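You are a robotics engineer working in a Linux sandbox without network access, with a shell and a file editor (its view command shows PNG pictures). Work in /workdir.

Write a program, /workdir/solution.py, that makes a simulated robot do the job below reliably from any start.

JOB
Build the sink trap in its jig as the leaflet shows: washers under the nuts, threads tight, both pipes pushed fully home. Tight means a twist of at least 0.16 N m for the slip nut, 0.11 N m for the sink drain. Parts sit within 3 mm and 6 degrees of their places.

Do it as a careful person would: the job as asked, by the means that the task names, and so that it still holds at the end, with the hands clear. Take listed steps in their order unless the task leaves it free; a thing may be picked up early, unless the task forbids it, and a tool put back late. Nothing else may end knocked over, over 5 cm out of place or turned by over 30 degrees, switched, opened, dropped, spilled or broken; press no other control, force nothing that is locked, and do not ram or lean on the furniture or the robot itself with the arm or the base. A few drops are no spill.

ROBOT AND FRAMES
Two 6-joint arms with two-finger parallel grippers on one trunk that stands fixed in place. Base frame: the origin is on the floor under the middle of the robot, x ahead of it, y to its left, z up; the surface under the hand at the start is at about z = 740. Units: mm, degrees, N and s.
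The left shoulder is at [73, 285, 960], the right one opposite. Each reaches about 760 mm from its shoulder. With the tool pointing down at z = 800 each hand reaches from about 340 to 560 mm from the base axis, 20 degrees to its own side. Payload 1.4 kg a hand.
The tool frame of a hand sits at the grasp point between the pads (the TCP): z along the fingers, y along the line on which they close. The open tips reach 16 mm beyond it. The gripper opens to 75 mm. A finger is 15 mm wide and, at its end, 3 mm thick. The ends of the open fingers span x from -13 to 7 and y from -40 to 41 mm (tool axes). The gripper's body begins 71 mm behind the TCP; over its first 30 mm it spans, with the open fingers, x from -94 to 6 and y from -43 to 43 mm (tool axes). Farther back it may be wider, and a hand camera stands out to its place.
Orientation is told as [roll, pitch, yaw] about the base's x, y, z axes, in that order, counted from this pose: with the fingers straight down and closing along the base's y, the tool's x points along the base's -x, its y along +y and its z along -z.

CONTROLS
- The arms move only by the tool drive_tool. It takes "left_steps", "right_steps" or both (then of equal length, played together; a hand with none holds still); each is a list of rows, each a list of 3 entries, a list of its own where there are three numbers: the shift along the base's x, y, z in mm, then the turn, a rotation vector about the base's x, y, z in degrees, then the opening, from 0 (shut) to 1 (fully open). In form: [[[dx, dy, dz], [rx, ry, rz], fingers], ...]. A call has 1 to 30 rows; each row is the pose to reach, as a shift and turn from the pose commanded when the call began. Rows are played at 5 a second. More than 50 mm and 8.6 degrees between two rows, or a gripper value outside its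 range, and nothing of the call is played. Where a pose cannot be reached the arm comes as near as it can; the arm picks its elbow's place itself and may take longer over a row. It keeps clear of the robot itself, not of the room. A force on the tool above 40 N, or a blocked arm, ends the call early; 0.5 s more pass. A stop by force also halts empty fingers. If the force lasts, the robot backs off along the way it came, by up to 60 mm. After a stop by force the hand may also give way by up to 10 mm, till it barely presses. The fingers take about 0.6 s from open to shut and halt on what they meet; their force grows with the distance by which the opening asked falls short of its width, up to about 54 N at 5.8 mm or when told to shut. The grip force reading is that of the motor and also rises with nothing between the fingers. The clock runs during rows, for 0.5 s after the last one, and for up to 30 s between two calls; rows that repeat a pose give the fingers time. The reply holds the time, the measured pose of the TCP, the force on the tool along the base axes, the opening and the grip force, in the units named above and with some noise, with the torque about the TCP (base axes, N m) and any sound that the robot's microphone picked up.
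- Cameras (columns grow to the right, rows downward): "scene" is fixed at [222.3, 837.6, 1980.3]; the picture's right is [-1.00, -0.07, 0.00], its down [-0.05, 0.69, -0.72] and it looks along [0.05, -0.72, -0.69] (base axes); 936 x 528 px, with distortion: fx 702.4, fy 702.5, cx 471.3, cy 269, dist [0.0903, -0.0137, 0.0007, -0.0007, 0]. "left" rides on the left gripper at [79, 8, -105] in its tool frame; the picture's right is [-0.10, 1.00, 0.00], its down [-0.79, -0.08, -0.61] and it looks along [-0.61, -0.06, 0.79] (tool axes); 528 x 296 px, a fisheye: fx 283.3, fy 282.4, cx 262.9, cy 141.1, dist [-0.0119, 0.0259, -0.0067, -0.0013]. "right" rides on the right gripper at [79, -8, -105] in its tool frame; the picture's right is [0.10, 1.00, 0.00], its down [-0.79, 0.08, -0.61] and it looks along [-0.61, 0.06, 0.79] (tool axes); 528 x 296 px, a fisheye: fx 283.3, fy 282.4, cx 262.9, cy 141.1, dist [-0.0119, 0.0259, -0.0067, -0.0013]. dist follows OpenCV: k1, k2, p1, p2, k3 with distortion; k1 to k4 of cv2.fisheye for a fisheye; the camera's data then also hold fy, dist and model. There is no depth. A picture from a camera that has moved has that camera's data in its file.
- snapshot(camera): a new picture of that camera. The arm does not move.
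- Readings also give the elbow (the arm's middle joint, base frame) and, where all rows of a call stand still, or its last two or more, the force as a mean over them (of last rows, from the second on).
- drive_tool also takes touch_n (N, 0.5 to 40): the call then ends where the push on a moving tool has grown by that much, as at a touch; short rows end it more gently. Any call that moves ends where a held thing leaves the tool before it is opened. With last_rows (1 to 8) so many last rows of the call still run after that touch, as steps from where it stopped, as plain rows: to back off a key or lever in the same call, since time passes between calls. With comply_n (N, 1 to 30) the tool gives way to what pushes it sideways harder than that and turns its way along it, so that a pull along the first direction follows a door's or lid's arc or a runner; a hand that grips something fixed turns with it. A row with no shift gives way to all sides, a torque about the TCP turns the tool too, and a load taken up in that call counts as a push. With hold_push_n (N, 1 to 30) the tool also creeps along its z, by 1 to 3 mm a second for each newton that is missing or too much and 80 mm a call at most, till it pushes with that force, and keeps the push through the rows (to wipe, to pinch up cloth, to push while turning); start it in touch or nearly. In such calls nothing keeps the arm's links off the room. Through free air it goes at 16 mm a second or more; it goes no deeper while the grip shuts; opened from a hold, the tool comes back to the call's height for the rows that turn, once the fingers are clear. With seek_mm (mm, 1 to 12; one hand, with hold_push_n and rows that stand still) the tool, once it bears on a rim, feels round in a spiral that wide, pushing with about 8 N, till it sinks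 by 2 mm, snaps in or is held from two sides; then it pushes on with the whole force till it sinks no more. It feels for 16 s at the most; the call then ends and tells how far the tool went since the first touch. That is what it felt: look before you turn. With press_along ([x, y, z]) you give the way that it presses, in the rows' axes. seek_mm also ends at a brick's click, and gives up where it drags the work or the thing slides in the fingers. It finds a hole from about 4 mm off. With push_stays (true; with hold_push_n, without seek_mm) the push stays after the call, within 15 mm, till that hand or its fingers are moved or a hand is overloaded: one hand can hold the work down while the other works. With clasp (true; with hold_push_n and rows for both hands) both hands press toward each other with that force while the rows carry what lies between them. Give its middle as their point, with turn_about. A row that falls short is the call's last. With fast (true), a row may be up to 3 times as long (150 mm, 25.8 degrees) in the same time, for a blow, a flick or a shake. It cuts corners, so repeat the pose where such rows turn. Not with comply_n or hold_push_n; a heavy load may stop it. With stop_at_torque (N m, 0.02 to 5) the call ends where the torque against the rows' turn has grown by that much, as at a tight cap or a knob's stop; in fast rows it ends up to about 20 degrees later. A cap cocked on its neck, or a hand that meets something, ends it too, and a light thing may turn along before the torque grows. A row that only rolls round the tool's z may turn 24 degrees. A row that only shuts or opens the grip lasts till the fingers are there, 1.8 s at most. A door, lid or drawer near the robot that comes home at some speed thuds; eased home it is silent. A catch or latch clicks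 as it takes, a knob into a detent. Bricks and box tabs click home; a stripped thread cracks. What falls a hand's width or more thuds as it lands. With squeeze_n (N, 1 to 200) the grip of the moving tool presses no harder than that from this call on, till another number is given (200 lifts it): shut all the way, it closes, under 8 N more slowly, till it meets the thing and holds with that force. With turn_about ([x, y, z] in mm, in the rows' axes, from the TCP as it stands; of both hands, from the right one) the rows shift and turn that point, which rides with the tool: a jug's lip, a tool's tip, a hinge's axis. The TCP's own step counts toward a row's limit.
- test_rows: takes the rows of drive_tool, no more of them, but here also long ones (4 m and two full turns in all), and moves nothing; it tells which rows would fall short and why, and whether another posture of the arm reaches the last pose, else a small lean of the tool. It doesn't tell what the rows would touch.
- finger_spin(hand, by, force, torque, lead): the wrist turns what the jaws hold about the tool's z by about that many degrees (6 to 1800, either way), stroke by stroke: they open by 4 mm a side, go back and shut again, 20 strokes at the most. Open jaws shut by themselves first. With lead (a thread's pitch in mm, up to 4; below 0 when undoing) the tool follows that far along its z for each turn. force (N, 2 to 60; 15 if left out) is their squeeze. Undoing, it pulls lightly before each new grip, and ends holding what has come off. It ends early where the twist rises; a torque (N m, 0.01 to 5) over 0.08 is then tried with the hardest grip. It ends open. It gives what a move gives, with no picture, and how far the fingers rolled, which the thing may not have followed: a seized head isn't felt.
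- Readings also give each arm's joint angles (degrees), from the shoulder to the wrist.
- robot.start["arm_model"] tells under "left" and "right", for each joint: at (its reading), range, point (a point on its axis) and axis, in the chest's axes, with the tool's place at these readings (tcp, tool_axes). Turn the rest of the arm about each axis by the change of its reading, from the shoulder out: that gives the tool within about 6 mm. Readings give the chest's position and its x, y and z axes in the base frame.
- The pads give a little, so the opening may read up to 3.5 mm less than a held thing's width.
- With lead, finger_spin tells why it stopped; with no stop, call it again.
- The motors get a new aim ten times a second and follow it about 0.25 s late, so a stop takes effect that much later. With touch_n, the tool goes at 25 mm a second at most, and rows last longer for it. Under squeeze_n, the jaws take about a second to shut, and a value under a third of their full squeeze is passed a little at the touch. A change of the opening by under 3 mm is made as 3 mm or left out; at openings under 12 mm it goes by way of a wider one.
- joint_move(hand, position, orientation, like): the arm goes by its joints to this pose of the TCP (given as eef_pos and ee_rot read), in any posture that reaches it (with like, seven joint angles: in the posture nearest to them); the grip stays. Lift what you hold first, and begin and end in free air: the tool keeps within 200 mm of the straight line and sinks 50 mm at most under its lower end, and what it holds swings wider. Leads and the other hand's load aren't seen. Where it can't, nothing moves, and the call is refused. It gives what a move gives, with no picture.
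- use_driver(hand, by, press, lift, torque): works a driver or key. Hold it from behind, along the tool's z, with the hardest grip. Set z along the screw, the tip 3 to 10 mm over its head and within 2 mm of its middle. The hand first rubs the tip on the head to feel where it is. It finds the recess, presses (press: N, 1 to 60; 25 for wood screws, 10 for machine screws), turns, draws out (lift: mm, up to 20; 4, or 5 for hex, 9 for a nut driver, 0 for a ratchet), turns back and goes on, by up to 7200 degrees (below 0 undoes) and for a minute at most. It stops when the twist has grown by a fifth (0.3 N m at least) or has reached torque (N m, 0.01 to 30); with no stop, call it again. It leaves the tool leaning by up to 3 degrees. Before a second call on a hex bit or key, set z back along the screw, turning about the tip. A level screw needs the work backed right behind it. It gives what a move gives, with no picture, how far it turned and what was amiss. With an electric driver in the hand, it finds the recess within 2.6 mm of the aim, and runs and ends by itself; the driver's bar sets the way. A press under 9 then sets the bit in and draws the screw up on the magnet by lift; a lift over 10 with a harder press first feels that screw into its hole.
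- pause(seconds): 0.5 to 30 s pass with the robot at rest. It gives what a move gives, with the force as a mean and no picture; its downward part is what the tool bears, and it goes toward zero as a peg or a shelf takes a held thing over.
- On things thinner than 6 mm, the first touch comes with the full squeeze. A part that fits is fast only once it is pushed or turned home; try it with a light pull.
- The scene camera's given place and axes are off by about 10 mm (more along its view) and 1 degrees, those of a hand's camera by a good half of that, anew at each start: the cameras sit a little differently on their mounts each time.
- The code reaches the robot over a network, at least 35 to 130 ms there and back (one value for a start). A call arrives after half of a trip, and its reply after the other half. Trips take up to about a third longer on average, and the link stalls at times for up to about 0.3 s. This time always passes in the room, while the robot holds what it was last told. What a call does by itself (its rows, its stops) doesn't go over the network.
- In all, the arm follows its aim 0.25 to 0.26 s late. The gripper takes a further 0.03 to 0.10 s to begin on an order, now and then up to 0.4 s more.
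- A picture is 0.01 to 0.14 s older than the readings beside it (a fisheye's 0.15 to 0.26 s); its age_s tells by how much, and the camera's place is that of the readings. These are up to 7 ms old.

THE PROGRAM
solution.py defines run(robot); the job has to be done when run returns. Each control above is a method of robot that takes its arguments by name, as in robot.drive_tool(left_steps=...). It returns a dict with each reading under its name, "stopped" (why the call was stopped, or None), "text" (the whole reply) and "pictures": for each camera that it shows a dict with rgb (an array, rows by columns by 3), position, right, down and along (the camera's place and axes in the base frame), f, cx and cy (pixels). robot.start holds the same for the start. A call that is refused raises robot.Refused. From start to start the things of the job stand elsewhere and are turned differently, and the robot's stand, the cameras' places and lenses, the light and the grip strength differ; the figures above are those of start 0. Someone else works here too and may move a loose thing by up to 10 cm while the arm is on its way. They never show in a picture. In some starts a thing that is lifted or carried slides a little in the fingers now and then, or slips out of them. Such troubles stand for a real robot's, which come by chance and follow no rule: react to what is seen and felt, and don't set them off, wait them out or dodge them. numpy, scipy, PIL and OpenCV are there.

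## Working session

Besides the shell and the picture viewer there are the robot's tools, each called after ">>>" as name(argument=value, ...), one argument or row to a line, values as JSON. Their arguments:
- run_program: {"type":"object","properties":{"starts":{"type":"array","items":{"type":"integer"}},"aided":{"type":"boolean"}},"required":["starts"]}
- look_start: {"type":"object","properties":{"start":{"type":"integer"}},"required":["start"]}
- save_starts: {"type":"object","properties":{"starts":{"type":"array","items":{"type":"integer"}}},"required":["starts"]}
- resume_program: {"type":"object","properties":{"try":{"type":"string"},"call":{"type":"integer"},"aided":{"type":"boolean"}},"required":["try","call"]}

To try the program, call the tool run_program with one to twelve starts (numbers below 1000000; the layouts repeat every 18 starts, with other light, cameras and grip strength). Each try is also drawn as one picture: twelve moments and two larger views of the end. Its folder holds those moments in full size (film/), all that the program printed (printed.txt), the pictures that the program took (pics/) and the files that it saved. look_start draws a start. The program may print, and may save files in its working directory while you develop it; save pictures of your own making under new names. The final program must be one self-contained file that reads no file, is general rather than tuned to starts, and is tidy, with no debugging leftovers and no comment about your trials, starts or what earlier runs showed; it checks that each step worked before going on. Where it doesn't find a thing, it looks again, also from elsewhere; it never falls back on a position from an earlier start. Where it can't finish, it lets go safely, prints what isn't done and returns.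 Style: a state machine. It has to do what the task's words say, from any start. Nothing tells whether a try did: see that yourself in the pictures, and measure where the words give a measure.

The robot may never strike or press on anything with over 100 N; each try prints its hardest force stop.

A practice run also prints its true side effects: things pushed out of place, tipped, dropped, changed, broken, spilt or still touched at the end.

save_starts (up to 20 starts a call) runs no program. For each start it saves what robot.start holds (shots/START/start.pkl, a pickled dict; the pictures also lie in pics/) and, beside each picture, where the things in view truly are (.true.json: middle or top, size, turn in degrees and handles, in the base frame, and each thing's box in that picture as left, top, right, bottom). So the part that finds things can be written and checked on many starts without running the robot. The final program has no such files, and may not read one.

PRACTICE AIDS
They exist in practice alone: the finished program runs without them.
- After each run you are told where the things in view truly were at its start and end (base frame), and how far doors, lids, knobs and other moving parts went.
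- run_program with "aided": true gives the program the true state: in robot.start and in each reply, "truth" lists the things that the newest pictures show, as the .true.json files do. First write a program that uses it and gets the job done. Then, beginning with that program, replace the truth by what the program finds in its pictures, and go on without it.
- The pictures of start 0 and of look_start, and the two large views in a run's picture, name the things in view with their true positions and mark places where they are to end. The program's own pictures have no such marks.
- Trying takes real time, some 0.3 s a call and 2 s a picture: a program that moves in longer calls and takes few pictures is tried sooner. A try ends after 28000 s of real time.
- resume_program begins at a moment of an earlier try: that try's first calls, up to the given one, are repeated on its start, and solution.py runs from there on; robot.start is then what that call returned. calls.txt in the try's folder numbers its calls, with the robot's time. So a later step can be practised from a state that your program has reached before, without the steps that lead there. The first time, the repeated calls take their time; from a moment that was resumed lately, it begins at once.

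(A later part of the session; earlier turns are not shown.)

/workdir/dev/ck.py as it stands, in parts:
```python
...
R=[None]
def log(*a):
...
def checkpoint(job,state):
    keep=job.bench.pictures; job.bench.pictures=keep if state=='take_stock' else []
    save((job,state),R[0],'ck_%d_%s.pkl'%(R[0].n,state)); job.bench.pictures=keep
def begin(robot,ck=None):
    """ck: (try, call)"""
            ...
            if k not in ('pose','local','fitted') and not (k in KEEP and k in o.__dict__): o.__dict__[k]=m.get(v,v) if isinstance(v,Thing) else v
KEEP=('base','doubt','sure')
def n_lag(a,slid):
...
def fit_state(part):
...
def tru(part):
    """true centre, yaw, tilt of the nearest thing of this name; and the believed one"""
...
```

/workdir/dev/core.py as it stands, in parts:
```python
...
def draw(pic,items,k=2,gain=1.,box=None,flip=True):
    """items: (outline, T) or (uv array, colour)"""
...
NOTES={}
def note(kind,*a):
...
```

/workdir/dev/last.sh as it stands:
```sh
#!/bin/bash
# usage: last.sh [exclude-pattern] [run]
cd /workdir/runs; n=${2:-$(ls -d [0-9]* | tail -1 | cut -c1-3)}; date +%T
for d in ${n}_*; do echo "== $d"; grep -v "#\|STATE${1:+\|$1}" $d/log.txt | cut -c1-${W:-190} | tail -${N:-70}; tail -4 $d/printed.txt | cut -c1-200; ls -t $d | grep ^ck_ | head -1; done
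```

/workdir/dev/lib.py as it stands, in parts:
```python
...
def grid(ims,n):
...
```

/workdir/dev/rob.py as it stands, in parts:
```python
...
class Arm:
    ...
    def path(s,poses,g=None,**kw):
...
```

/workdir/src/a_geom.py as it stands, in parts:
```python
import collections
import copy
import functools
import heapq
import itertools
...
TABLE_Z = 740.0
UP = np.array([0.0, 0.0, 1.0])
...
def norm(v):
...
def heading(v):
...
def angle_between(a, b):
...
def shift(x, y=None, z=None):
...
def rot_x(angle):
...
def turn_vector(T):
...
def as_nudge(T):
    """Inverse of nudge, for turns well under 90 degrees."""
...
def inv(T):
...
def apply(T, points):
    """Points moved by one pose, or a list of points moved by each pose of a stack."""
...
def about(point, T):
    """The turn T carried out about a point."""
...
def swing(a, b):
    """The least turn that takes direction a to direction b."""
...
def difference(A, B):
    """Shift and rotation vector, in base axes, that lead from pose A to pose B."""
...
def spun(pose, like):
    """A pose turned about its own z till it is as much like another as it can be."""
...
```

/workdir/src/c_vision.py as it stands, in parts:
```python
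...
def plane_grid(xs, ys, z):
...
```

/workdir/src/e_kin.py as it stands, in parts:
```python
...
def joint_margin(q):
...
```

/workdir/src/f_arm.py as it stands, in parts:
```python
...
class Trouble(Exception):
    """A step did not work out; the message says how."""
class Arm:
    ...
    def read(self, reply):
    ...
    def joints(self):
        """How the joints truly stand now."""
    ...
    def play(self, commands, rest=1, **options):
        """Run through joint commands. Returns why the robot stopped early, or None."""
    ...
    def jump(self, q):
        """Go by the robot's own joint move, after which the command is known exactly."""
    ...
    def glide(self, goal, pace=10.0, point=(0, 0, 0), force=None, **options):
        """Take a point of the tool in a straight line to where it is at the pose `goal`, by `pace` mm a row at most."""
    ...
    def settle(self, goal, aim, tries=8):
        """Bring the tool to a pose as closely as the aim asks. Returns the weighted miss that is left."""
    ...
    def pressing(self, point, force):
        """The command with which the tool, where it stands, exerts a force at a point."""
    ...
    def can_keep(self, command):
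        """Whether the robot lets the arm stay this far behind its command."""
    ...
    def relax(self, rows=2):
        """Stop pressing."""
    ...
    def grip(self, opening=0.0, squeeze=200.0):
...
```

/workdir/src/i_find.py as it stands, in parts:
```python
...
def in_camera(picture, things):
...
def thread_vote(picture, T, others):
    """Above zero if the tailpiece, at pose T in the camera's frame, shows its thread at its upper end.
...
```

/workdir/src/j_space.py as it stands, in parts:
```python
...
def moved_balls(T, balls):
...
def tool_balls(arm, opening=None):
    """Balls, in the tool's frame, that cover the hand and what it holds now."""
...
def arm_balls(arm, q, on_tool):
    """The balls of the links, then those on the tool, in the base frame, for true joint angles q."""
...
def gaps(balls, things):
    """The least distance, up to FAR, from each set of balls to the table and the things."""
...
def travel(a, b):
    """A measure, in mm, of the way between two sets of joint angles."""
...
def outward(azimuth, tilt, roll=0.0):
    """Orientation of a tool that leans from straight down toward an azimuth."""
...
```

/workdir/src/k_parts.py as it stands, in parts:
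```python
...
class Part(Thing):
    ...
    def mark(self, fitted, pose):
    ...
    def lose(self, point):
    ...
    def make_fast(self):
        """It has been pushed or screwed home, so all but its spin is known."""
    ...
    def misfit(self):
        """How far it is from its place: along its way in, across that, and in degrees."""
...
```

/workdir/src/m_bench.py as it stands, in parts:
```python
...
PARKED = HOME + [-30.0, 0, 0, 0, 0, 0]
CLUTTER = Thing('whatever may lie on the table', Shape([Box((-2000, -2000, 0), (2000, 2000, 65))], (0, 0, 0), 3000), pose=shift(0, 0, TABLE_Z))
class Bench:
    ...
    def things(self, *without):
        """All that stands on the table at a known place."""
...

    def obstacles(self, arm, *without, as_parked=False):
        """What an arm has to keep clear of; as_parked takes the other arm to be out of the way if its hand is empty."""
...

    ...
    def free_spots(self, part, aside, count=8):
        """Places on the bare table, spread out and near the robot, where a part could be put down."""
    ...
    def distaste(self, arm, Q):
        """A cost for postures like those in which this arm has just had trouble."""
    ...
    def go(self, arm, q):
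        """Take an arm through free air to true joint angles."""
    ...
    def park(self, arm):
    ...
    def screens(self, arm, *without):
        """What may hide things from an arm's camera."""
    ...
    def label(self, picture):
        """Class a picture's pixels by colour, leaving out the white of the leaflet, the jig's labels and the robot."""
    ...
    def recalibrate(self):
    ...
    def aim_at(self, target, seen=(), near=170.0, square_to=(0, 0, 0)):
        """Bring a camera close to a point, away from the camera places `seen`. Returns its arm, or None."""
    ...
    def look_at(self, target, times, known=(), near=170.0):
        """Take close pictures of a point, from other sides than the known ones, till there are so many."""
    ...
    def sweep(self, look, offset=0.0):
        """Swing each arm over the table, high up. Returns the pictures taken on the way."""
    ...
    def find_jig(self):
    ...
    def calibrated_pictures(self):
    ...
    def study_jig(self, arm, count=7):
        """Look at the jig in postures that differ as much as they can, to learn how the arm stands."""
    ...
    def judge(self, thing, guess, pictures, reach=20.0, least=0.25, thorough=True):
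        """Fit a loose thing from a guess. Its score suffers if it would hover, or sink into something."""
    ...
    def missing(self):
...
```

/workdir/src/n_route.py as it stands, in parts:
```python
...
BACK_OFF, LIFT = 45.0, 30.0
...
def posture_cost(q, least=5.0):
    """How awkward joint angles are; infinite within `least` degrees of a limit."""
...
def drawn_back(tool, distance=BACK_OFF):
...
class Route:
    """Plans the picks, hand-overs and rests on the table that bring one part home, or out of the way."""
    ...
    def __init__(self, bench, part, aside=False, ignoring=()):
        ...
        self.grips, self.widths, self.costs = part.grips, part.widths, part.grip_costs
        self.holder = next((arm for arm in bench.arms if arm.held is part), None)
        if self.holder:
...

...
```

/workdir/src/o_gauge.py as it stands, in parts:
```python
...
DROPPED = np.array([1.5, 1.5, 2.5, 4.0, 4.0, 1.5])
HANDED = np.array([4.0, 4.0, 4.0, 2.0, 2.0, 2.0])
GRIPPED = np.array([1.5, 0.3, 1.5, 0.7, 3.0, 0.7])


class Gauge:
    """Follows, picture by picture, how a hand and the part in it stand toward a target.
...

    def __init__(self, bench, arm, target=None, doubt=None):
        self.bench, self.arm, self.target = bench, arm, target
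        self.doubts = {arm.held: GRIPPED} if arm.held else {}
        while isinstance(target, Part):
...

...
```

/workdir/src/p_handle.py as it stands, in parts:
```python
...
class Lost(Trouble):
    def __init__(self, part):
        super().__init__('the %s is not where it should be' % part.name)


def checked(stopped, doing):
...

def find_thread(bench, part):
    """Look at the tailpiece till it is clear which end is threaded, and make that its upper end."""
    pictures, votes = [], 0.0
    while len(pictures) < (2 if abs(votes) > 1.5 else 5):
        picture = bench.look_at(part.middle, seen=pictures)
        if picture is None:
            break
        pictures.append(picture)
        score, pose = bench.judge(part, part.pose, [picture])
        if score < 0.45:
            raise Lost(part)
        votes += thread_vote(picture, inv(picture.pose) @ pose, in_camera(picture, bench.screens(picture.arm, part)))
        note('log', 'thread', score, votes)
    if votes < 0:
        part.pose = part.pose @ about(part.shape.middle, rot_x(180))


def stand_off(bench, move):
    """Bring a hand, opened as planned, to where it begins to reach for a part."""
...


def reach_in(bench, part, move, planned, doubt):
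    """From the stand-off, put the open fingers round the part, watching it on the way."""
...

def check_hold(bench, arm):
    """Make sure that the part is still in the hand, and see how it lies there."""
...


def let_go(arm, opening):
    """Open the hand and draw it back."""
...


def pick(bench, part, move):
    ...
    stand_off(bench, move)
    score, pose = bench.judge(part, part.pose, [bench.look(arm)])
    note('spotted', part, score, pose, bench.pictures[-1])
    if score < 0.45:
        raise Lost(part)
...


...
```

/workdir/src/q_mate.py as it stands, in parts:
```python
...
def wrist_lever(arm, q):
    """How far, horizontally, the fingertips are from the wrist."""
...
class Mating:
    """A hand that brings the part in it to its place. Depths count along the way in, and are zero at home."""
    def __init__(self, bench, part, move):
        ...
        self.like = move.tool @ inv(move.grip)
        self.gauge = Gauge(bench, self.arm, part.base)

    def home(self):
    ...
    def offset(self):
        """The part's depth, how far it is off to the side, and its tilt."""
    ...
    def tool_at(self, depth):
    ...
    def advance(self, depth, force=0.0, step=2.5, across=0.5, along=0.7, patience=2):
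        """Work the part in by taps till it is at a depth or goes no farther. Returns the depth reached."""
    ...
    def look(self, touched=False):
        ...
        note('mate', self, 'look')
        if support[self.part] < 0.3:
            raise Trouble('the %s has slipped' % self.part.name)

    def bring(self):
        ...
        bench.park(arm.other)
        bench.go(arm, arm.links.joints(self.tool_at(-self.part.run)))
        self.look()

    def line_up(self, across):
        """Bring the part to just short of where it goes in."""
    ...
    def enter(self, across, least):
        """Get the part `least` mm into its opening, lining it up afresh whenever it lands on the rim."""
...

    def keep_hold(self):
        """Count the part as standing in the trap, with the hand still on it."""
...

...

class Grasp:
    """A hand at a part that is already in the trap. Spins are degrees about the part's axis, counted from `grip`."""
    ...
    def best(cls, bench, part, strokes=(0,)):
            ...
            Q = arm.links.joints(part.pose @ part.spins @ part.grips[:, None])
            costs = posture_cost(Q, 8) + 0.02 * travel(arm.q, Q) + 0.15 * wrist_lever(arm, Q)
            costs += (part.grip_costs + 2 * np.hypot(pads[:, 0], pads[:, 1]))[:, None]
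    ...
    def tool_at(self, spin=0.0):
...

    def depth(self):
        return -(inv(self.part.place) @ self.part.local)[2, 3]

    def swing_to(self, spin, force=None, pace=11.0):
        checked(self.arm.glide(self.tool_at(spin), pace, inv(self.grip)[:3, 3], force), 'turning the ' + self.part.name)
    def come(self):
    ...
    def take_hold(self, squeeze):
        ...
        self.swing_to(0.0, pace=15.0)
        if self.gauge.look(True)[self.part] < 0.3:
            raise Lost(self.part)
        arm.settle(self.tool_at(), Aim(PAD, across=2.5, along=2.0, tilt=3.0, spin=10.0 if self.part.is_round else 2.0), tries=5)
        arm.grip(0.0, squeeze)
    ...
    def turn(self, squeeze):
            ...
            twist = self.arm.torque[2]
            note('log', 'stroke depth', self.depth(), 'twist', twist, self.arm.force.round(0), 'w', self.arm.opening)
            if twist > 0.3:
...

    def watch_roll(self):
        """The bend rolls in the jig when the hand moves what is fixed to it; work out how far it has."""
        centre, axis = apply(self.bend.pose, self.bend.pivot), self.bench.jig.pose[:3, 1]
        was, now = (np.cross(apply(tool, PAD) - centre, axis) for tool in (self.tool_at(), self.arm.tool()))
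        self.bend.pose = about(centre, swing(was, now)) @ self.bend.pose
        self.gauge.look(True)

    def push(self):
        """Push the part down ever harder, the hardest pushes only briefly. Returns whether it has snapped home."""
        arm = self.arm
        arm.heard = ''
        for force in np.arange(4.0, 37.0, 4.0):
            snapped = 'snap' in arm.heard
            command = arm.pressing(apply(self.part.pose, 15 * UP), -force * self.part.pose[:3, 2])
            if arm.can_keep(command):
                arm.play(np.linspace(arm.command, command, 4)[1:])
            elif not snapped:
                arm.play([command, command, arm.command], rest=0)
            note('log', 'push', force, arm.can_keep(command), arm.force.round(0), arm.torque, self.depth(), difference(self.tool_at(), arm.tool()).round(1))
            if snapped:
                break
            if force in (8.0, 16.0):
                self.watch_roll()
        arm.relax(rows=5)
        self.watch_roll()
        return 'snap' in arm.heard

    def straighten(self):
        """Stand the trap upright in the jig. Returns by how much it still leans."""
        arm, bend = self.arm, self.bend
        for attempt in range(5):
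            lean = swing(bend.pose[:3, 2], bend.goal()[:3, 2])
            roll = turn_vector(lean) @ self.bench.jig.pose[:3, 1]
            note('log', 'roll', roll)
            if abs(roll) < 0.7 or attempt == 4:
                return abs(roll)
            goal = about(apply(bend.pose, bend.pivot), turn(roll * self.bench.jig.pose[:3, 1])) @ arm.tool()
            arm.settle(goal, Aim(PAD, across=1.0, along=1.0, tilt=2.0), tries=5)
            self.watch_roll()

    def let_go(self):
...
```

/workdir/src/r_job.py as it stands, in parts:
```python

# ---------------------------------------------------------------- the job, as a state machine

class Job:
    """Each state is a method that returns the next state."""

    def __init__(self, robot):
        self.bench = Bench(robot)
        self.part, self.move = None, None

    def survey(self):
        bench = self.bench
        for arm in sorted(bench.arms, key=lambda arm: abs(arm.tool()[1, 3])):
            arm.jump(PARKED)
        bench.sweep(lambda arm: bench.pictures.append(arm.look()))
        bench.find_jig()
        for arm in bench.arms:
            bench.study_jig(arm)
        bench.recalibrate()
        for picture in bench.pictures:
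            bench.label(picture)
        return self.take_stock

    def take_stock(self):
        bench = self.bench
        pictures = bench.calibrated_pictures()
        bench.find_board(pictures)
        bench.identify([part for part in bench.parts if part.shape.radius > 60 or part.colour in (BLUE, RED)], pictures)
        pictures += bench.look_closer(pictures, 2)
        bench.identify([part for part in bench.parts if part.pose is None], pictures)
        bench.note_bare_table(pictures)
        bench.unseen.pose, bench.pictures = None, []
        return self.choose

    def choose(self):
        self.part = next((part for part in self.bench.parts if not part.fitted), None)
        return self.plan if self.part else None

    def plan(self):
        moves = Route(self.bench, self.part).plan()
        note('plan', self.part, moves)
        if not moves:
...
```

```bash
cd /workdir; python - <<'E'
def sub(f,a,b,n=1):
    s=open(f).read(); assert s.count(a)>=1,(f,a); assert n==0 or s.count(a)==n,(f,a,s.count(a)); open(f,'w').write(s.replace(a,b))
f='src/o_gauge.py'
sub(f,"""    def __init__(self, bench, arm, target=None, doubt=None):
        self.bench, self.arm, self.target = bench, arm, target
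        self.doubts = {arm.held: GRIPPED} if arm.held else {}""","""    def __init__(self, bench, arm, target=None, doubt=None, in_hand=GRIPPED):
        self.bench, self.arm, self.target = bench, arm, target
        self.doubts = {arm.held: in_hand} if arm.held else {}""")
sub(f,"GRIPPED = np.array([1.5, 0.3, 1.5, 0.7, 3.0, 0.7])\n","GRIPPED = np.array([1.5, 0.3, 1.5, 0.7, 3.0, 0.7])\nSLID = np.array([5.0, 0.5, 5.0, 2.0, 10.0, 2.0])\n")

f='src/p_handle.py'
sub(f,"""        super().__init__('the %s is not where it should be' % part.name)
""","""        super().__init__('the %s is not where it should be' % part.name)
""")
s=open(f).read()
a=s.index("def find_thread("); b=s.index("def stand_off(")
s=s[:a]+'''def find_thread(bench, part):
    """Look at the tailpiece till it is clear which end is threaded, and make that its upper end."""
    pictures, votes = [], 0.0
    for _ in range(5):
        for picture in bench.look_at(part.middle, len(pictures) + 1, pictures):
            pictures.append(picture)
            score, pose = bench.judge(part, part.pose, [picture])
            if score < 0.45:
                raise Lost(part)
            votes += thread_vote(picture, inv(picture.pose) @ pose, in_camera(picture, bench.screens(picture.arm, part)))
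            note('log', 'thread', score, votes)
        if len(pictures) > 1 and abs(votes) > 1.5:
            break
    if votes < 0:
        part.pose = part.pose @ about(part.shape.middle, rot_x(180))


'''+s[b:]
a=s.index("def check_hold("); b=s.index("def let_go(")
s=s[:a]+'''def is_empty(arm):
    return arm.opening < arm.width - 9


def sees_hold(bench, arm):
    """Whether the part is still in the hand; if it has slid there, this finds out how."""
    hold = arm.hold
    for doubt in () if is_empty(arm) else (GRIPPED, SLID, SLID, 2 * SLID):
        if Gauge(bench, arm, in_hand=doubt).look()[arm.held] > 0.45:
            return True
        arm.hold = hold
    return False


def check_hold(bench, arm):
    if not sees_hold(bench, arm):
        raise Trouble('the %s has slipped' % arm.held.name)


'''+s[b:]
s=s.replace("""    score, pose = bench.judge(part, part.pose, [bench.look(arm)])
    note('spotted', part, score, pose, bench.pictures[-1])
""","""    picture = bench.look(arm)
    score, pose = bench.judge(part, part.pose, [picture])
    note('spotted', part, score, pose, picture)
""")
s+='''

def retreat(bench, arm):
    """Get a hand out of a tight spot: upward if it holds something, else opened and backward."""
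    if arm.held is None and arm.fingers == 0 and arm.opening > 3:
        arm.grip(arm.opening + 13)
    if gaps(arm_balls(arm, arm.joints(), tool_balls(arm)), bench.obstacles(arm) + [CLUTTER] * (arm.held is None)) < 15:
        goals = [shift(way * UP) @ arm.tool() if arm.held else drawn_back(arm.tool(), way) for way in (40.0, 25.0, 10.0)]
        for goal in [goal for goal in goals if joint_margin(arm.links.joints(goal)) > 0][:1]:
            arm.glide(goal)


def set_down(bench, arm):
    """Lay what the hand holds on a free spot of the table, however it lies in the fingers."""
    part, balls, options = arm.held, tool_balls(arm, min(arm.opening + 16, FULL_OPENING)), []
    for spot in bench.free_spots(part, True):
        turns = outward(heading(spot - arm.links.base), bench.chance.uniform(-10, 50, 200), bench.chance.uniform(-115, 115, 200))
        low = np.min(moved_balls(turns, balls) @ [0, 0, 1, -1.0], -1)
        middles = apply(turns, [apply(arm.hold, part.shape.middle)])[:, 0]
        tools = shift(np.column_stack([spot[:2] - middles[:, :2], TABLE_Z + 8 - low])) @ turns
        costs = middles[:, 2] - low + sum(0.1 * posture_cost(arm.links.joints(shift(up * UP) @ tools)) for up in (0, 60))
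        costs[gaps(arm_balls(arm, arm.links.joints(tools), balls), bench.obstacles(arm, as_parked=True)) < 7] = np.inf
        options.append((costs.min(), tools[np.argmin(costs)]))
    cost, tool = min(options, key=lambda option: option[0], default=(np.inf, None))
    if np.isinf(cost):
        raise Trouble('there is nowhere to put the %s down' % part.name)
    bench.park(arm.other)
    bench.go(arm, arm.links.joints(shift(60 * UP) @ tool))
    arm.glide(tool, pace=6)
    part.lose(apply(arm.tool() @ arm.hold, part.shape.middle))
    let_go(arm, arm.opening + 16)
'''
open(f,'w').write(s)

f='src/q_mate.py'
sub(f,"""        self.gauge = Gauge(bench, self.arm, part.base)
""","""        self.gauge, self.near = Gauge(bench, self.arm, part.base), False
""")
sub(f,"""        if support[self.part] < 0.3:
            raise Trouble('the %s has slipped' % self.part.name)
""","""        if is_empty(self.arm) or support[self.part] < 0.3:
            raise Trouble('the %s has slipped' % self.part.name)
""")
sub(f,"""        bench.go(arm, arm.links.joints(self.tool_at(-self.part.run)))
        self.look()
""","""        bench.go(arm, arm.links.joints(self.tool_at(-self.part.run)))
        self.near, arm.heard = True, ''
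        self.look()
""")
s=open(f).read()
a=s.index("    def keep_hold("); b=s.index("class Grasp:")
s=s[:a]+'''    def confirm(self, depth):
        self.look(True)
        if self.offset()[0] < depth:
            raise Trouble('the %s sticks on its way in' % self.part.name)

    def back_out(self):
        if self.near and self.arm.held is self.part:
            self.arm.glide(shift(min(-self.part.run - self.offset()[0], 0) * self.way()) @ self.arm.tool(), pace=6)

    def keep_hold(self):
        """Count the part as standing in the trap, with the hand still on it."""
        self.arm.relax()
        self.part.mark(True, spun(shift(self.offset()[0] * self.way()) @ self.home(), self.pose()))
        self.arm.held = None

    def release(self):
        """Let go, and watch where the part comes to rest."""
        arm, part = self.arm, self.part
        arm.relax()
        part.mark(True, self.pose())
        arm.grip(self.move.opening)
        arm.held = None
        gauge = Gauge(self.bench, arm, part, DROPPED)
        for distance in (15.0, BACK_OFF - 15.0):
            checked(arm.glide(drawn_back(arm.tool(), distance)), 'leaving the ' + part.name)
            support = gauge.look()[part]
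        note('released', self, support)


'''+s[b:]
s=s.replace("costs = posture_cost(Q, 8) + 0.02 * travel(arm.q, Q) + 0.15 * wrist_lever(arm, Q)","costs = posture_cost(Q, 8) + 0.02 * travel(arm.q, Q) + 0.15 * wrist_lever(arm, Q) + bench.distaste(arm, Q)")
s=s.replace("""    def depth(self):
        return -(inv(self.part.place) @ self.part.local)[2, 3]

""","")
s=s.replace("self.depth()","self.part.misfit()[0]")
s=s.replace("""        if self.gauge.look(True)[self.part] < 0.3:
            raise Lost(self.part)
""","""        if self.gauge.look(True)[self.part] < 0.3:
            raise Trouble('the %s is not to be seen between the fingers' % self.part.name)
""")
a=s.index("    def watch_roll(")
s=s[:a]+'''    def watch_roll(self):
        """The bend rolls in the jig when the hand moves what is fixed to it; work out how far it has."""
        centre, axis = apply(self.bend.pose, self.bend.pivot), self.bench.jig.pose[:3, 1]
        was, now = (np.cross(apply(tool, PAD) - centre, axis) for tool in (self.tool_at(), self.arm.tool()))
        self.bend.pose = about(centre, swing(was, now)) @ self.bend.pose
        self.look()

    def look(self):
        """Look at the part while the fingers are shut on it."""
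        self.gauge.look(True)
        self.grip = inv(self.part.pose) @ self.arm.tool()

    def align(self):
        """Turn the part about its axis till it points the right way."""
        arm, part = self.arm, self.part
        for _ in range(5):
            spin = as_nudge(inv(part.place) @ part.local)[5]
            note('log', 'spin', spin)
            if abs(spin) < 0.8:
                break
            arm.settle(self.tool_at(-spin), Aim(inv(self.grip)[:3, 3], across=1.0, along=2.0, tilt=2.0, spin=0.6), tries=4)
            part.pose = spun(part.pose, arm.tool() @ inv(self.grip))
            self.watch_roll()

    def push(self):
        """Push the part down ever harder, the hardest pushes only briefly. Returns whether it has snapped home."""
        arm, part = self.arm, self.part
        for force in np.arange(4.0, 41.0, 4.0):
            snapped = any('snap' in hand.heard for hand in self.bench.arms)
            command = arm.pressing(apply(part.pose, 15 * UP), -force * part.pose[:3, 2])
            if arm.can_keep(command):
                arm.play(np.linspace(arm.command, command, 4)[1:])
            elif not snapped:
                arm.play([command, command, arm.command], rest=0)
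            note('log', 'push', force, arm.can_keep(command), arm.force.round(0), arm.torque, part.misfit()[0], difference(self.tool_at(), arm.tool()).round(1))
            if snapped:
                break
            if force in (8.0, 16.0):
                self.watch_roll()
        arm.relax(rows=5)
        if any('snap' in hand.heard for hand in self.bench.arms):
            part.make_fast()
        self.watch_roll()
        return part.fast

    def straighten(self):
        """Stand the trap upright in the jig."""
        arm, bend = self.arm, self.bend
        for _ in range(4):
            lean = turn_vector(swing(bend.pose[:3, 2], bend.goal()[:3, 2]))
            roll = lean @ self.bench.jig.pose[:3, 1]
            note('log', 'roll', roll, norm(lean))
            if abs(roll) < 0.7:
                break
            goal = about(apply(bend.pose, bend.pivot), turn(lean)) @ arm.tool()
            arm.settle(goal, Aim(PAD, across=1.0, along=1.0, tilt=2.0), tries=5)
            self.watch_roll()

    def slide(self, distance):
        """Move the part along its way in."""
        arm, way = self.arm, self.part.pose[:3, :3] @ self.part.way
        before = apply(arm.tool(), PAD)
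        arm.settle(shift(distance * way) @ arm.tool(), Aim(PAD, way, across=1.0, along=0.5, tilt=2.0))
        self.part.pose = shift((apply(arm.tool(), PAD) - before) @ way * way) @ self.part.pose

    def take_out(self):
        """Count the part as being in the hand again, and draw it out of the trap."""
        arm, part = self.arm, self.part
        away = -(part.run + part.misfit()[0]) * part.goal()[:3, :3] @ part.way
        part.mark(False, part.pose)
        arm.held, arm.hold, arm.width = part, inv(arm.tool()) @ part.pose, self.width
        checked(arm.glide(shift(away) @ arm.tool(), pace=6), 'taking out the ' + part.name)

    def let_go(self):
        self.arm.grip(self.width + self.PLAY)
        checked(self.arm.glide(drawn_back(self.arm.tool())), 'leaving the ' + self.part.name)
        self.gauge.look(True)


def take_grasp(bench, part, squeeze):
    grasp = Grasp.best(bench, part)
    grasp.come()
    grasp.take_hold(squeeze)
    grasp.look()
    return grasp


def watch(bench, part, doubt):
    """Look at a fitted part from two sides. Returns whether it was to be seen."""
    eyes, seen, local = [], 0, part.local
    for _ in range(4):
        arm = bench.aim_at(part.middle, eyes, square_to=part.pose[:3, 2] * (part.how == SLID_ON))
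        if arm is not None:
            eyes.append((arm.tool() @ arm.seat)[:3, 3])
            if Gauge(bench, arm, part, doubt * 0.6 ** seen).look()[part] > 0.45:
                seen, local = seen + 1, part.local
            note('watched', part, seen)
            part.local = local
        if seen == 2:
            break
    return seen > 0
'''
open(f,'w').write(s)
open('src/r_job.py','w').write('''

# ---------------------------------------------------------------- the job, as a state machine

class Job:
    """Each state is a method that returns the next state. Trouble in any of them leads to `recover`."""
    PATIENCE = 9

    def __init__(self, robot):
        self.bench = Bench(robot)
        self.part = self.mating = self.move = self.trouble = None
        self.aside, self.thread_known, self.inspections = False, False, 0
        self.troubles, self.cleared = collections.Counter(), []

    def run(self):
        state = self.survey
        while state:
            note('state', self, state)
            try:
                state = state()
            except Trouble as trouble:
                note('log', 'TROUBLE', trouble)
                self.trouble = trouble
                self.troubles[self.part] += 1
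                state = self.recover if self.troubles[self.part] < self.PATIENCE else self.give_up

    # -- finding things

    def survey(self):
        """Find the jig, and by it how the arms and their cameras truly stand."""
        bench = self.bench
        for arm in sorted(bench.arms, key=lambda arm: abs(arm.tool()[1, 3])):
            arm.jump(PARKED)
        bench.pictures += bench.sweep(Arm.look, offset=-7.0 * (self.troubles[None] % 3))
        bench.find_jig()
        for arm in bench.arms:
            bench.study_jig(arm)
        bench.recalibrate()
        for picture in bench.pictures:
            bench.label(picture)
        return self.take_stock

    def take_stock(self):
        bench = self.bench
        bench.take_stock(bench.calibrated_pictures())
        bench.pictures = []
        if bench.missing():
            bench.take_stock(bench.sweep(bench.look, offset=-10.0))
        note('stock', bench)
        return self.choose

    def search(self):
        """Look for the part where it was last seen, and all over the table."""
        bench, part = self.bench, self.part
        pictures = [] if part.last_seen is None else bench.look_at(part.last_seen, 3, near=250.0)
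        bench.take_stock(pictures + bench.sweep(bench.look, offset=bench.chance.uniform(-15, 5)))
        note('stock', bench)
        if part.pose is None:
            raise Trouble('the %s was not found' % part.name)
        self.thread_known &= part.shape is not TAILPIECE
        return self.plan

    def look_for_thread(self):
        find_thread(self.bench, self.part)
        self.thread_known = True
        return self.plan

    # -- getting a part to the trap

    def choose(self):
        """Turn to the next part of the leaflet, or to one that lies in its way."""
        bench = self.bench
        due = next((part for part in bench.parts if not part.done), None)
        if due is None:
            return self.inspect
        crowding = [part for part in bench.crowding() if part is not due and part not in self.cleared]
        self.part, self.aside, bench.shunned = (crowding + [due])[0], bool(crowding), []
        return self.examine if self.part.fitted else self.plan

    def plan(self):
        bench, part = self.bench, self.part
        if part.pose is None:
            return self.search
        if part.shape is TAILPIECE and not (self.thread_known or self.aside or bench.holder(part)):
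            return self.look_for_thread
        moves = Route(bench, part, self.aside).plan()
        note('plan', part, moves)
        if not moves:
            return self.make_room
        self.move = moves[0]
        return self.bring if self.move.kind == 'place' else self.handle

    def make_room(self):
        """There is no way to handle the part. See whether there would be with a neighbour out of the way."""
        bench, part = self.bench, self.part
        if self.aside and not bench.holder(part):
            self.cleared.append(part)
            return self.choose
        if bench.holder(part):
            set_down(bench, bench.holder(part))
        for other in [] if part.pose is None else bench.neighbours(part):
            if self.troubles[other] < 3 and Route(bench, part, ignoring=[other]).plan() and Route(bench, other, aside=True).plan():
                self.part, self.aside = other, True
                return self.plan
        raise Lost(part)

    def handle(self):
        {'pick': pick, 'pass': hand_over, 'put': put}[self.move.kind](self.bench, self.part, self.move)
        if self.aside and self.move.kind == 'put':
            self.cleared.append(self.part)
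            return self.choose
        return self.plan

    def bring(self):
        self.mating = Mating(self.bench, self.part, self.move)
        self.mating.bring()
        return {CRADLED: self.cradle, DROPPED_IN: self.drop_in, SCREWED_ON: self.set_on_thread, PUSHED_IN: self.insert,
                SLID_ON: self.slide_on}[self.part.how]

    # -- fitting it

    def cradle(self):
        mating = self.mating
        mating.line_up(1.0)
        for depth in (-30, -5):
            checked(mating.arm.glide(mating.tool_at(depth)), 'lowering the ' + self.part.name)
        for force in (0, 6):
            mating.advance(3, force, across=1.0)
        mating.confirm(-4)
        mating.release()
        return self.examine

    def drop_in(self):
        mating = self.mating
        mating.enter(0.5, min(0.73 * self.part.entry, 5))
        mating.advance(0.5, 0.5)
        mating.release()
        return self.examine

    def set_on_thread(self):
        mating = self.mating
        mating.enter(0.5, 0.4 * self.part.entry)
        for force in (0, 4):
            mating.advance(0, force)
        mating.confirm(-9)
        mating.keep_hold()
        return self.tighten

    def tighten(self):
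        bench, part = self.bench, self.part
        grasp, resisted = Grasp.best(bench, part, strokes=(30, 50, 70, 90)), 0
        grasp.come()
        for _ in range(1700 // grasp.stroke):
            resisted = resisted + 1 if grasp.turn(14.0) else 0
            if resisted == 2:
                break
        grasp.let_go()
        if resisted == 2 and part.misfit()[0] > -2.5:
            part.make_fast()
        elif part.misfit()[0] < -4:
            return self.take_out
        else:
            raise Trouble('the %s does not get tight' % part.name)
        return self.examine

    def insert(self):
        mating = self.mating
        mating.enter(0.5, 3.5)
        for depth in (-20, -3):
            mating.advance(depth, patience=3)
            mating.look(True)
        mating.advance(3, 2)
        mating.confirm(-8)
        mating.keep_hold()
        return self.push_home

    def push_home(self):
        grasp = take_grasp(self.bench, self.part, 200.0)
        if not self.part.is_round:
            grasp.align()
        if not grasp.push():
            raise Trouble('the %s does not go home' % self.part.name)
        grasp.straighten()
        grasp.let_go()
        return self.examine

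    def slide_on(self):
        mating = self.mating
        mating.enter(0.5, 3.5)
        for depth in (-15, -1):
            mating.advance(depth, patience=3)
            mating.look(True)
        mating.confirm(-18)
        mating.release()
        return self.examine

    # -- checking it and setting it right

    def examine(self):
        """Look at the fitted part, and decide what it still needs."""
        part = self.part
        self.mating = None
        if not watch(self.bench, part, part.play if part.fast or part.done else DROPPED):
            part.lose(part.middle)
            raise Trouble('the %s is not in the trap' % part.name)
        along, across, angle = part.misfit()
        note('examined', part)
        if part.how == SLID_ON and abs(along) > 1.2:
            return self.shift_flange
        if part.how == SCREWED_ON and not part.fast:
            return self.tighten
        if part.how == PUSHED_IN and not part.fast:
            return self.push_home
        if part.how in (CRADLED, DROPPED_IN) and (abs(along) > 2.7 or across > 2.7 or angle > 5.5 + 1.5 * (part.how == CRADLED)):
            return self.take_out
        part.done = True
        return self.choose

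    def shift_flange(self):
        self.troubles[self.part] += 1
        grasp = take_grasp(self.bench, self.part, 10.0)
        grasp.slide(-self.part.misfit()[0])
        grasp.let_go()
        return self.examine if self.troubles[self.part] < self.PATIENCE else self.give_up

    def take_out(self):
        take_grasp(self.bench, self.part, self.part.squeeze).take_out()
        raise Trouble('the %s did not sit right' % self.part.name)

    def inspect(self):
        """Look at the whole trap, and stand it upright if it leans."""
        bend = self.part = self.bench.parts[0]
        watch(self.bench, bend, bend.play)
        note('examined', bend)
        self.inspections += 1
        return self.stand_upright if abs(as_nudge(inv(bend.place) @ bend.local)[4]) > 1.8 and self.inspections < 4 else self.finish

    def stand_upright(self):
        grasp = take_grasp(self.bench, self.bench.parts[5], 20.0)
        grasp.straighten()
        grasp.let_go()
        return self.inspect

    # -- when things go wrong, and the end

    def recover(self):
        """Get the hands clear and see what they still hold."""
        bench, part = self.bench, self.part
        for arm in bench.arms:
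            if travel(arm.joints(), PARKED) > 60:
                bench.shunned.append((arm, arm.joints()))
                arm.relax()
            if arm.held and is_empty(arm):
                arm.held = part.lose(apply(arm.tool(), PAD))
        if self.mating:
            self.mating, mating = None, self.mating
            mating.back_out()
        for arm in sorted(bench.arms, key=lambda arm: arm.held is not None):
            retreat(bench, arm)
        for arm in bench.arms:
            if arm.held and not sees_hold(bench, arm):
                set_down(bench, arm)
        if part is None:
            return self.take_stock if bench.jig.pose is not None else self.survey
        if isinstance(self.trouble, Lost) and part.pose is not None and not bench.holder(part):
            part.lose(part.middle)
        return self.choose if part.done else self.examine if part.fitted else self.plan

    def give_up(self):
        for arm in self.bench.arms:
            for step in (arm.relax, lambda: retreat(self.bench, arm), lambda: arm.held and set_down(self.bench, arm)):
                with contextlib.suppress(Trouble):
                    step()
        print('Gave up: %s.' % self.trouble)
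        return self.finish

    def finish(self):
        for arm in self.bench.arms:
            with contextlib.suppress(Trouble):
                self.bench.park(arm)
        left = [part.name for part in self.bench.parts if not part.done]
        print('Not done: %s.' % ', '.join(left) if left else 'The trap is built.')


def run(robot):
    Job(robot).run()
''')
sub('src/a_geom.py',"import collections\nimport copy\n","import collections\nimport contextlib\nimport copy\n")
sub('src/m_bench.py',"""    def obstacles(self, arm""",'''    def holder(self, part):
        return next((arm for arm in self.arms if arm.held is part), None)

    def loose_parts(self):
        return [part for part in self.parts if part in self.things() and not part.fitted]

    def crowding(self):
        """The loose parts that lie where the trap is to stand, or so close by that it would bar the way to them."""
        site = apply(self.jig.pose, plane_grid(np.arange(-78, 79, 6.0), np.arange(-32, 53, 6.0), 25).reshape(-1, 3))
        return [part for part in self.loose_parts() if part.distance(site).min() < 30]

    def neighbours(self, part):
        """The other loose parts near a part or near the jig, the nearest first."""
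        apart = {other: min(norm(other.middle - part.middle) - part.shape.radius, norm(other.middle - self.jig.middle) - 80)
                 for other in self.loose_parts() if other is not part}
        return sorted((other for other in apart if apart[other] < other.shape.radius + 70), key=apart.get)

    def obstacles(self, arm''')
sub('src/n_route.py',"self.holder = next((arm for arm in bench.arms if arm.held is part), None)","self.holder = bench.holder(part)")

s=open('dev/ck.py').read()
s=s.replace("keep=job.bench.pictures; job.bench.pictures=keep if state=='take_stock' else []","keep=job.bench.pictures; job.bench.pictures=keep if state=='take_stock' else []")
s=s.replace("KEEP=('base','doubt','sure')","KEEP=('base','done','fast','last_seen','play')")
s+='''
class Halt(BaseException): pass
UNTIL=[None]
def n_state(job,state):
    name=state.__name__; checkpoint(job,name)
    log('STATE',name,job.part.name if job.part else '','t=%.0f cpu=%.0f'%(R[0].last.get('time',0),time.process_time()))
    if UNTIL[0] and UNTIL[0](job,name): raise Halt
def n_stock(b):
    log('STOCK',' '.join('%s:%s'%(p.name.split()[-1][:5],'?' if p.pose is None else '%d,%d,%d/%d'%(*p.middle,angle_between(p.pose[:3,2],UP))) for p in [b.board]+b.parts if not getattr(p,'fitted',0)))
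NOTES.update(state=n_state,stock=n_stock,watched=lambda p,n:log('#watched',n,fit_state(p)),
    examined=lambda p:log('EXAMINED',p.name,'%.1f %.1f %.1f'%p.misfit(),'bend',fit_state(p.base if 0 else next(q for q in [p,getattr(p,'base',0),getattr(p.base,'base',0),getattr(getattr(p.base,'base',0),'base',0)] if q.name=='trap bend')),tru(p)))
def drive(robot,ck=None,until=None,state=None,prepare=None):
    job,first=begin(robot,ck); UNTIL[0]=until
    if prepare: prepare(job)
    if ck and robot.start.get('time',0): job.survey_,job.survey=job.survey,getattr(job,state) if state else first
    try:
        if 'survey' in job.__dict__:
            first=job.__dict__.pop('survey'); job.__dict__.pop('survey_'); job.run(first)
        else: job.run(job.survey)
    except Halt: log('HALT')
    except Exception: log('CRASH',traceback.format_exc(-4))
    return job
'''
s=s.replace("""    if ck and robot.start.get('time',0): job.survey_,job.survey=job.survey,getattr(job,state) if state else first
    try:
        if 'survey' in job.__dict__:
            first=job.__dict__.pop('survey'); job.__dict__.pop('survey_'); job.run(first)
        else: job.run(job.survey)
""","""    try: job.run(getattr(job,state) if state else first)
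""")
open('dev/ck.py','w').write(s)
sub('src/r_job.py',"""    def run(self):
        state = self.survey
""","""    def run(self, state):
""")
sub('src/r_job.py',"    Job(robot).run()","    job = Job(robot)\n    job.run(job.survey)")
E
sed -i 's/^def run(robot)/def run(robot)/' src/r_job.py
cat > solution.py <<'E'
import sys; sys.path.insert(0,'/workdir/dev')
from ck import *
def run(robot):
    def prepare(job):
        b=job.bench
        for p in b.parts[:7]: p.done=True
        for p in b.parts[3:7]: p.make_fast()
        job.mating=Mating(b,job.part,job.move); job.mating.near=True; job.thread_known=True; job.m=None
        job.mating.arm.in_step=False
        job.mating.look(True); job.mating.release()
    drive(robot,('054_start3',1092),state='examine',prepare=prepare,until=lambda j,s:s=='recover' and j.troubles[j.part]>1)
E
python -c "import solution"; grep -n "copy\." src/*.py | head -3
```

```text
src/h_calibrate.py:24:    mean = copy.copy(pictures[0])
```

>>> resume_program(
  try="054_start3",
  call=1092,
  aided=true,
)

```text
start 3: the program crashed; ended at 1812 s after 0 calls; force stops 0; side effects: tr flange is still touched; picture: runs/055_start3/film.png
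truly, at the start (base frame, mm): trap bend middle [462.0, 214.0, 760.0], turned -86.0 degrees; slip washer middle [400.0, -109.0, 767.0], turned -110.0 degrees; slip washer middle [375.0, -175.0, 767.0], turned -110.0 degrees; wall flange middle [515.0, 473.0, 748.0], turned 51.0 degrees; tailpiece gasket middle [351.0, -241.0, 767.0], turned -110.0 degrees; drain strainer middle [650.0, -163.0, 757.0], turned -48.0 degrees; slip nut middle [326.0, 272.0, 750.0], turned 149.0 degrees; slip nut middle [370.0, 443.0, 750.0], turned 153.0 degrees; chrome tailpiece middle [613.0, -283.0, 756.0], turned 68.0 degrees; wall arm middle [467.0, -449.0, 756.0], turned -23.0 degrees; sink drain middle [591.0, 356.0, 759.0], turned -114.0 degrees; peg board middle [407.0, -192.0, 757.0], turned -110.0 degrees
truly, at the end (base frame, mm): trap bend middle [509.0, 25.0, 817.0], turned -90.0 degrees; wall flange middle [497.0, -124.0, 915.0], turned -4.0 degrees; tailpiece gasket middle [351.0, -241.0, 767.0], turned -110.0 degrees; drain strainer middle [650.0, -163.0, 757.0], turned -48.0 degrees; slip nut middle [508.0, -13.0, 863.0], turned -6.0 degrees; slip nut middle [507.0, 68.0, 879.0], turned -68.0 degrees; chrome tailpiece middle [507.0, 68.0, 895.0], turned 111.0 degrees; wall arm middle [502.0, -82.0, 884.0], turned -94.0 degrees; sink drain middle [591.0, 356.0, 759.0], turned -114.0 degrees; peg board middle [406.0, -192.0, 757.0], turned -110.0 degrees; trap leaflet middle [768.0, 150.0, 873.0], turned -90.0 degrees
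Traceback (most recent call last):
  File "solution.py", line 11, in run
    drive(robot,('054_start3',1092),state='examine',prepare=prepare,until=lambda j,s:s=='recover' and j.troubles[j.part]>1)
    ~~~~~^^^^^^^^^^^^^^^^^^^^^^^^^^^^^^^^^^^^^^^^^^^^^^^^^^^^^^^^^^^^^^^^^^^^^^^^^^^^^^^^^^^^^^^^^^^^^^^^^^^^^^^^^^^^^^^^^^
  File "/workdir/dev/ck.py", line 126, in drive
    job,first=begin(robot,ck); UNTIL[0]=until
              ~~~~~^^^^^^^^^^
  File "/workdir/dev/ck.py", line 57, in begin
    job,state=restore(f,R[0]); refresh(job,robot); return job,getattr(job,state)
                                                              ~~~~~~~^^^^^^^^^^^
AttributeError: 'Job' object has no attribute 'place'. Did you mean: 'plan'?
```

```bash
cd /workdir; sed -i 's/grep -v "#\\|STATE/grep -v "#\\|STATE plan\\|STATE choose\\|STATE handle/' dev/last.sh; N=120 dev/last.sh
```

```text
17:49:26
== 055_start3
  File "/workdir/dev/ck.py", line 57, in begin
    job,state=restore(f,R[0]); refresh(job,robot); return job,getattr(job,state)
                                                              ~~~~~~~^^^^^^^^^^^
AttributeError: 'Job' object has no attribute 'place'. Did you mean: 'plan'?grep: 055_start3/log.txt: No such file or directory
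```

```bash
cd /workdir; sed -i 's/return job,getattr(job,state)$/return job,getattr(job,state,None)/' dev/ck.py; grep -n "getattr(job,state" dev/ck.py | cut -c1-120
```

```text
57:    job,state=restore(f,R[0]); refresh(job,robot); return job,getattr(job,state,None)
128:    try: job.run(getattr(job,state) if state else first)
```

>>> resume_program(
  try="054_start3",
  call=1092,
  aided=true,
)

```text
start 3: the program ran to its end; ended at 2196 s after 181 calls; force stops 0; side effects: none; picture: runs/056_start3/film.png
truly, at the start (base frame, mm): trap bend middle [462.0, 214.0, 760.0], turned -86.0 degrees; slip washer middle [400.0, -109.0, 767.0], turned -110.0 degrees; slip washer middle [375.0, -175.0, 767.0], turned -110.0 degrees; wall flange middle [515.0, 473.0, 748.0], turned 51.0 degrees; tailpiece gasket middle [351.0, -241.0, 767.0], turned -110.0 degrees; drain strainer middle [650.0, -163.0, 757.0], turned -48.0 degrees; slip nut middle [326.0, 272.0, 750.0], turned 149.0 degrees; slip nut middle [370.0, 443.0, 750.0], turned 153.0 degrees; chrome tailpiece middle [613.0, -283.0, 756.0], turned 68.0 degrees; wall arm middle [467.0, -449.0, 756.0], turned -23.0 degrees; sink drain middle [591.0, 356.0, 759.0], turned -114.0 degrees; peg board middle [407.0, -192.0, 757.0], turned -110.0 degrees
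truly, at the end (base frame, mm): trap bend middle [510.0, 25.0, 817.0], turned -90.0 degrees; wall flange middle [498.0, -144.0, 897.0], turned -8.0 degrees; tailpiece gasket middle [343.0, -233.0, 770.0], turned -119.0 degrees; drain strainer middle [650.0, -163.0, 757.0], turned -48.0 degrees; slip nut middle [508.0, -18.0, 858.0], turned -6.0 degrees; slip nut middle [508.0, 61.0, 884.0], turned -68.0 degrees; chrome tailpiece middle [507.0, 60.0, 899.0], turned 111.0 degrees; wall arm middle [503.0, -88.0, 872.0], turned -94.0 degrees; sink drain middle [591.0, 356.0, 759.0], turned -114.0 degrees; peg board middle [399.0, -190.0, 757.0], turned -114.0 degrees
```

```bash
cd /workdir; N=120 dev/last.sh
```

```text
17:58:03
== 056_start3
1093    look depth 7.9 side 1.6 tilt 1.4 F [ 0. -1.  0.] w 56.9
1099   released 0.87 [-0.4 -1.8 10.8 -0.5  3.  -0. ] flange 500 -127 904 y-2 t89
1099 STATE examine wall flange t=1821 cpu=3
1108 EXAMINED wall flange 13.1 1.3 3.8 bend [-1.3  1.3 -0.   1.3  1.7  0.2] flange 500 -127 904 y-2 t89
1108 STATE shift_flange wall flange t=1845 cpu=7
1108 grasp 319.23 right 14.13 58 0
1125 STATE examine wall flange t=1869 cpu=10
1134 EXAMINED wall flange -1.6 1.9 0.9 bend [-3.7  0.2  0.1  1.1  4.   0.3] flange 498 -145 896 y-9 t86
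1134 STATE shift_flange wall flange t=1894 cpu=15
1134 grasp 316.72 right 15.76 58 0
1147 STATE examine wall flange t=1913 cpu=18
1152 EXAMINED wall flange -0.6 1.6 0.8 bend [-3.6  0.6  0.1  1.5  3.9 -0.1] flange 498 -144 897 y-8 t86
1152 PLAN gasket pick l z16 t45 j3=74 o22 | place l z16 t44 j3=93 o22
1158   spotted gasket 0.87 [ 1.  -4.1  2.2 -0.4  0.3  0. ]
1179   reached 1.27 [ 0.2  0.9  0.6  1.   1.4 -0.2]
1180   closed 27.3 32 7.0
1181 STOPPED drive_tool stopped in row 7 (left hand): the held thing left the tool; the commanded pose is now the measured one
1181 TROUBLE the hand was stopped while lifting the gasket
1181 STATE recover gasket t=1973 cpu=21
1183 STATE search gasket t=1977 cpu=21
1226 still there peg board 0.93
1226 still there sink drain 0.86
1226 still there strainer 0.93
1258 STOCK board:402,-199,747/0 gaske:342,-235,766/0 drain:586,358,759/0 strai:645,-163,756/0
1258 PLAN gasket pick r z16 t45 j3=158 o22 | place r z16 t48 j3=79 o22
1263   spotted gasket 0.84 [-0.8  2.3  0.8  0.3 -0.2  0. ]
1271   reached 0.55 [ 0.6  0.3  0.1  0.1 -0.1 -0.1]
1272   closed 26.9 32 8.6
1273 STOPPED drive_tool stopped in row 6 (right hand): the held thing left the tool; the commanded pose is now the measured one
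1273 TROUBLE the hand was stopped while lifting the gasket
1273 STATE recover gasket t=2196 cpu=27
1273 HALT
ck_1273_recover.pkl
```

```bash
cd /workdir; grep "^117[0-9]\|^118[0-1]\|^12[67][0-9]" runs/056_start3/log.txt | grep gauge | cut -c1-200; ls runs/056_start3/g | tr '\n' ' '; cd dev; cat g.py; python - <<'E'
from core import *
import re
fs=sorted(glob.glob('../runs/056_start3/pics/*.png'),key=lambda f:int(re.findall(r'(\d+)_',os.path.basename(f))[0]))
print([os.path.basename(f) for f in fs[-14:]])
E
```

```text
1171 #gauge l gasket 0.89/135 drift [-0.  0. -0. -0.  0. -0.] gasket [-0.7  0.4  0.  -0.1 -0.1  0. ]
1265 #gauge r gasket 0.81/129 drift [ 0.  0. -0. -0. -0.  0.] gasket [-0.6 -0.2  0.1 -0.4  0.2 -0. ]
1267 #gauge r gasket 0.87/142 drift [ 0. -0. -0. -0.  0.  0.] gasket [ 0.  -0.5 -0.  -0.1  0.1 -0. ]
1271 #gauge r gasket 0.84/142 drift [ 0.  0.  0.  0. -0.  0.] gasket [-0.2 -0.4  0.1 -0.1  0.1 -0. ]
1093.jpg 1093.pkl 1097.jpg 1097.pkl 1099.jpg 1099.pkl 1104.jpg 1104.pkl 1106.jpg 1106.pkl 1108.jpg 1108.pkl 1112.jpg 1112.pkl 1114.jpg 1114.pkl 1125.jpg 1125.pkl 1128.jpg 1128.pkl 1130.jpg 1130.pkl 1132.jpg 1132.pkl 1134.jpg 1134.pkl 1138.jpg 1138.pkl 1143.jpg 1143.pkl 1147.jpg 1147.pkl 1150.jpg 1150.pkl 1152.jpg 1152.pkl 1158.jpg 1158.pkl 1160.jpg 1160.pkl 1162.jpg 1162.pkl 1171.jpg 1171.pkl 1263.jpg 1263.pkl 1265.jpg 1265.pkl 1267.jpg 1267.pkl 1271.jpg 1271.pkl import sys,glob,cv2,numpy as np
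from lib import grid
d=glob.glob(f'/workdir/runs/{sys.argv[1]}*')[0]; ims=[]
for n in sys.argv[2:]:
    im=cv2.imread(f'{d}/g/{n}.jpg'); im=im[60:-110,130:-130] if len(sys.argv)>3 else im; im=np.ascontiguousarray(im); cv2.putText(im,n,(5,25),0,.8,(0,255,255),2); ims.append(im)
cv2.imwrite('/workdir/dev/v.png',grid(ims,min(len(ims),2 if len(ims)<5 else 3)))
['1313_left.png', '1315_left.png', '1319_right.png', '1321_right.png', '1323_right.png', '1328_left.png', '1332_right.png', '1337_left.png', '1339_left.png', '1341_left.png', '1346_right.png', '1348_right.png', '1350_right.png', '1354_right.png']
```

```bash
cd /workdir/dev; cat > g.py <<'E'
import sys,glob,cv2,numpy as np
from lib import grid
d=glob.glob(f'/workdir/runs/{sys.argv[1]}*')[0]; ims=[]
for n in sys.argv[2:]:
    im=cv2.imread(f'{d}/g/{n}.jpg'); im=im[60:-110,130:-130] if len(sys.argv)>3 else im
    im=np.ascontiguousarray(cv2.resize(im,None,fx=.7,fy=.7,interpolation=cv2.INTER_AREA)); cv2.putText(im,n,(5,25),0,.8,(0,255,255),2); ims.append(im)
cv2.imwrite('/workdir/dev/v.png',grid(ims,min(len(ims),2 if len(ims) in (2,4) else 3)))
E
python g.py 056 1158 1171 1271
```

```text
(no output)
```

View /workdir/dev/v.png

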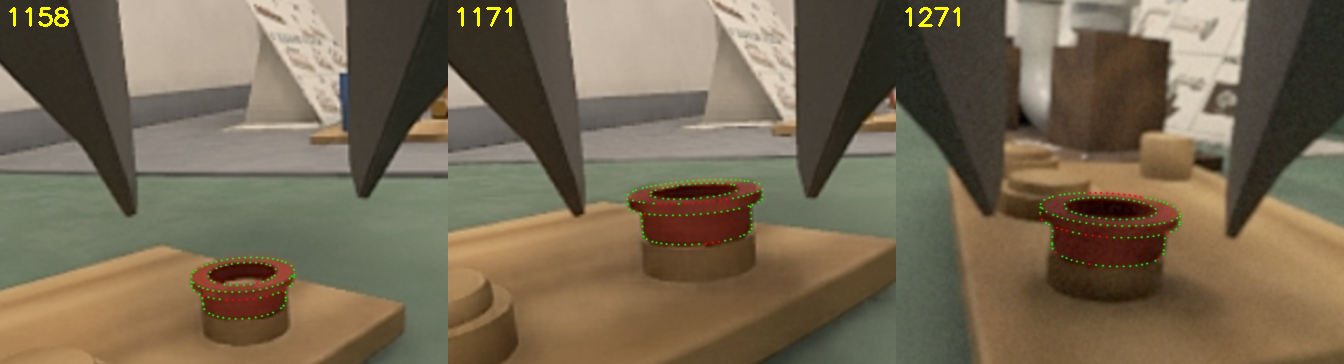

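```bash
cd /workdir; grep -h "closed .* 38 " runs/0[34]*/log.txt | head; cat > solution.py <<'E'
import sys; sys.path.insert(0,'/workdir/dev')
from ck import *
def run(robot):
    job,state=begin(robot,('056_start3',1152)); b=job.bench; part=job.part=b.parts[8]
    move=Route(b,part).plan()[0]; arm=a=move.arm; planned=part.pose
    b.park(arm.other); stand_off(b,move)
    score,part.pose=b.judge(part,part.pose,[b.look(arm)])
    reach_in(b,part,move,planned,LOOSE); job.move=move; checkpoint(job,'x')
    def shot(tag):
        p=b.look(a); log(tag,a.opening,R[0].last[a.name+'_grip_force'],a.force,tru(part))
        cv2.imwrite('g/%d.jpg'%R[0].n,draw(p,[],3,box=((263,120),300,230))[...,::-1])
    for o in (34,31,28):
        a.grip(o); shot('open %d'%o)
    for s in (1,2,3):
        a.grip(45); a.grip(0,s); shot('squeeze %d'%s)
    a.grip(45); a.grip(30.5); shot('30.5')
    a.glide(shift(8*UP)@a.tool(),pace=3); shot('lifted')
    a.glide(shift(20*UP)@a.tool()); shot('lifted')
E
python -c "import solution"
```

```text
302   closed 37.1 38 6.6
267   closed 37.1 38 7.8
274   closed 37.1 38 7.1
297   closed 37.1 38 6.9
323   closed 37.1 38 5.8
206   closed 37.1 38 7.5
273   closed 37.1 38 5.1
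```

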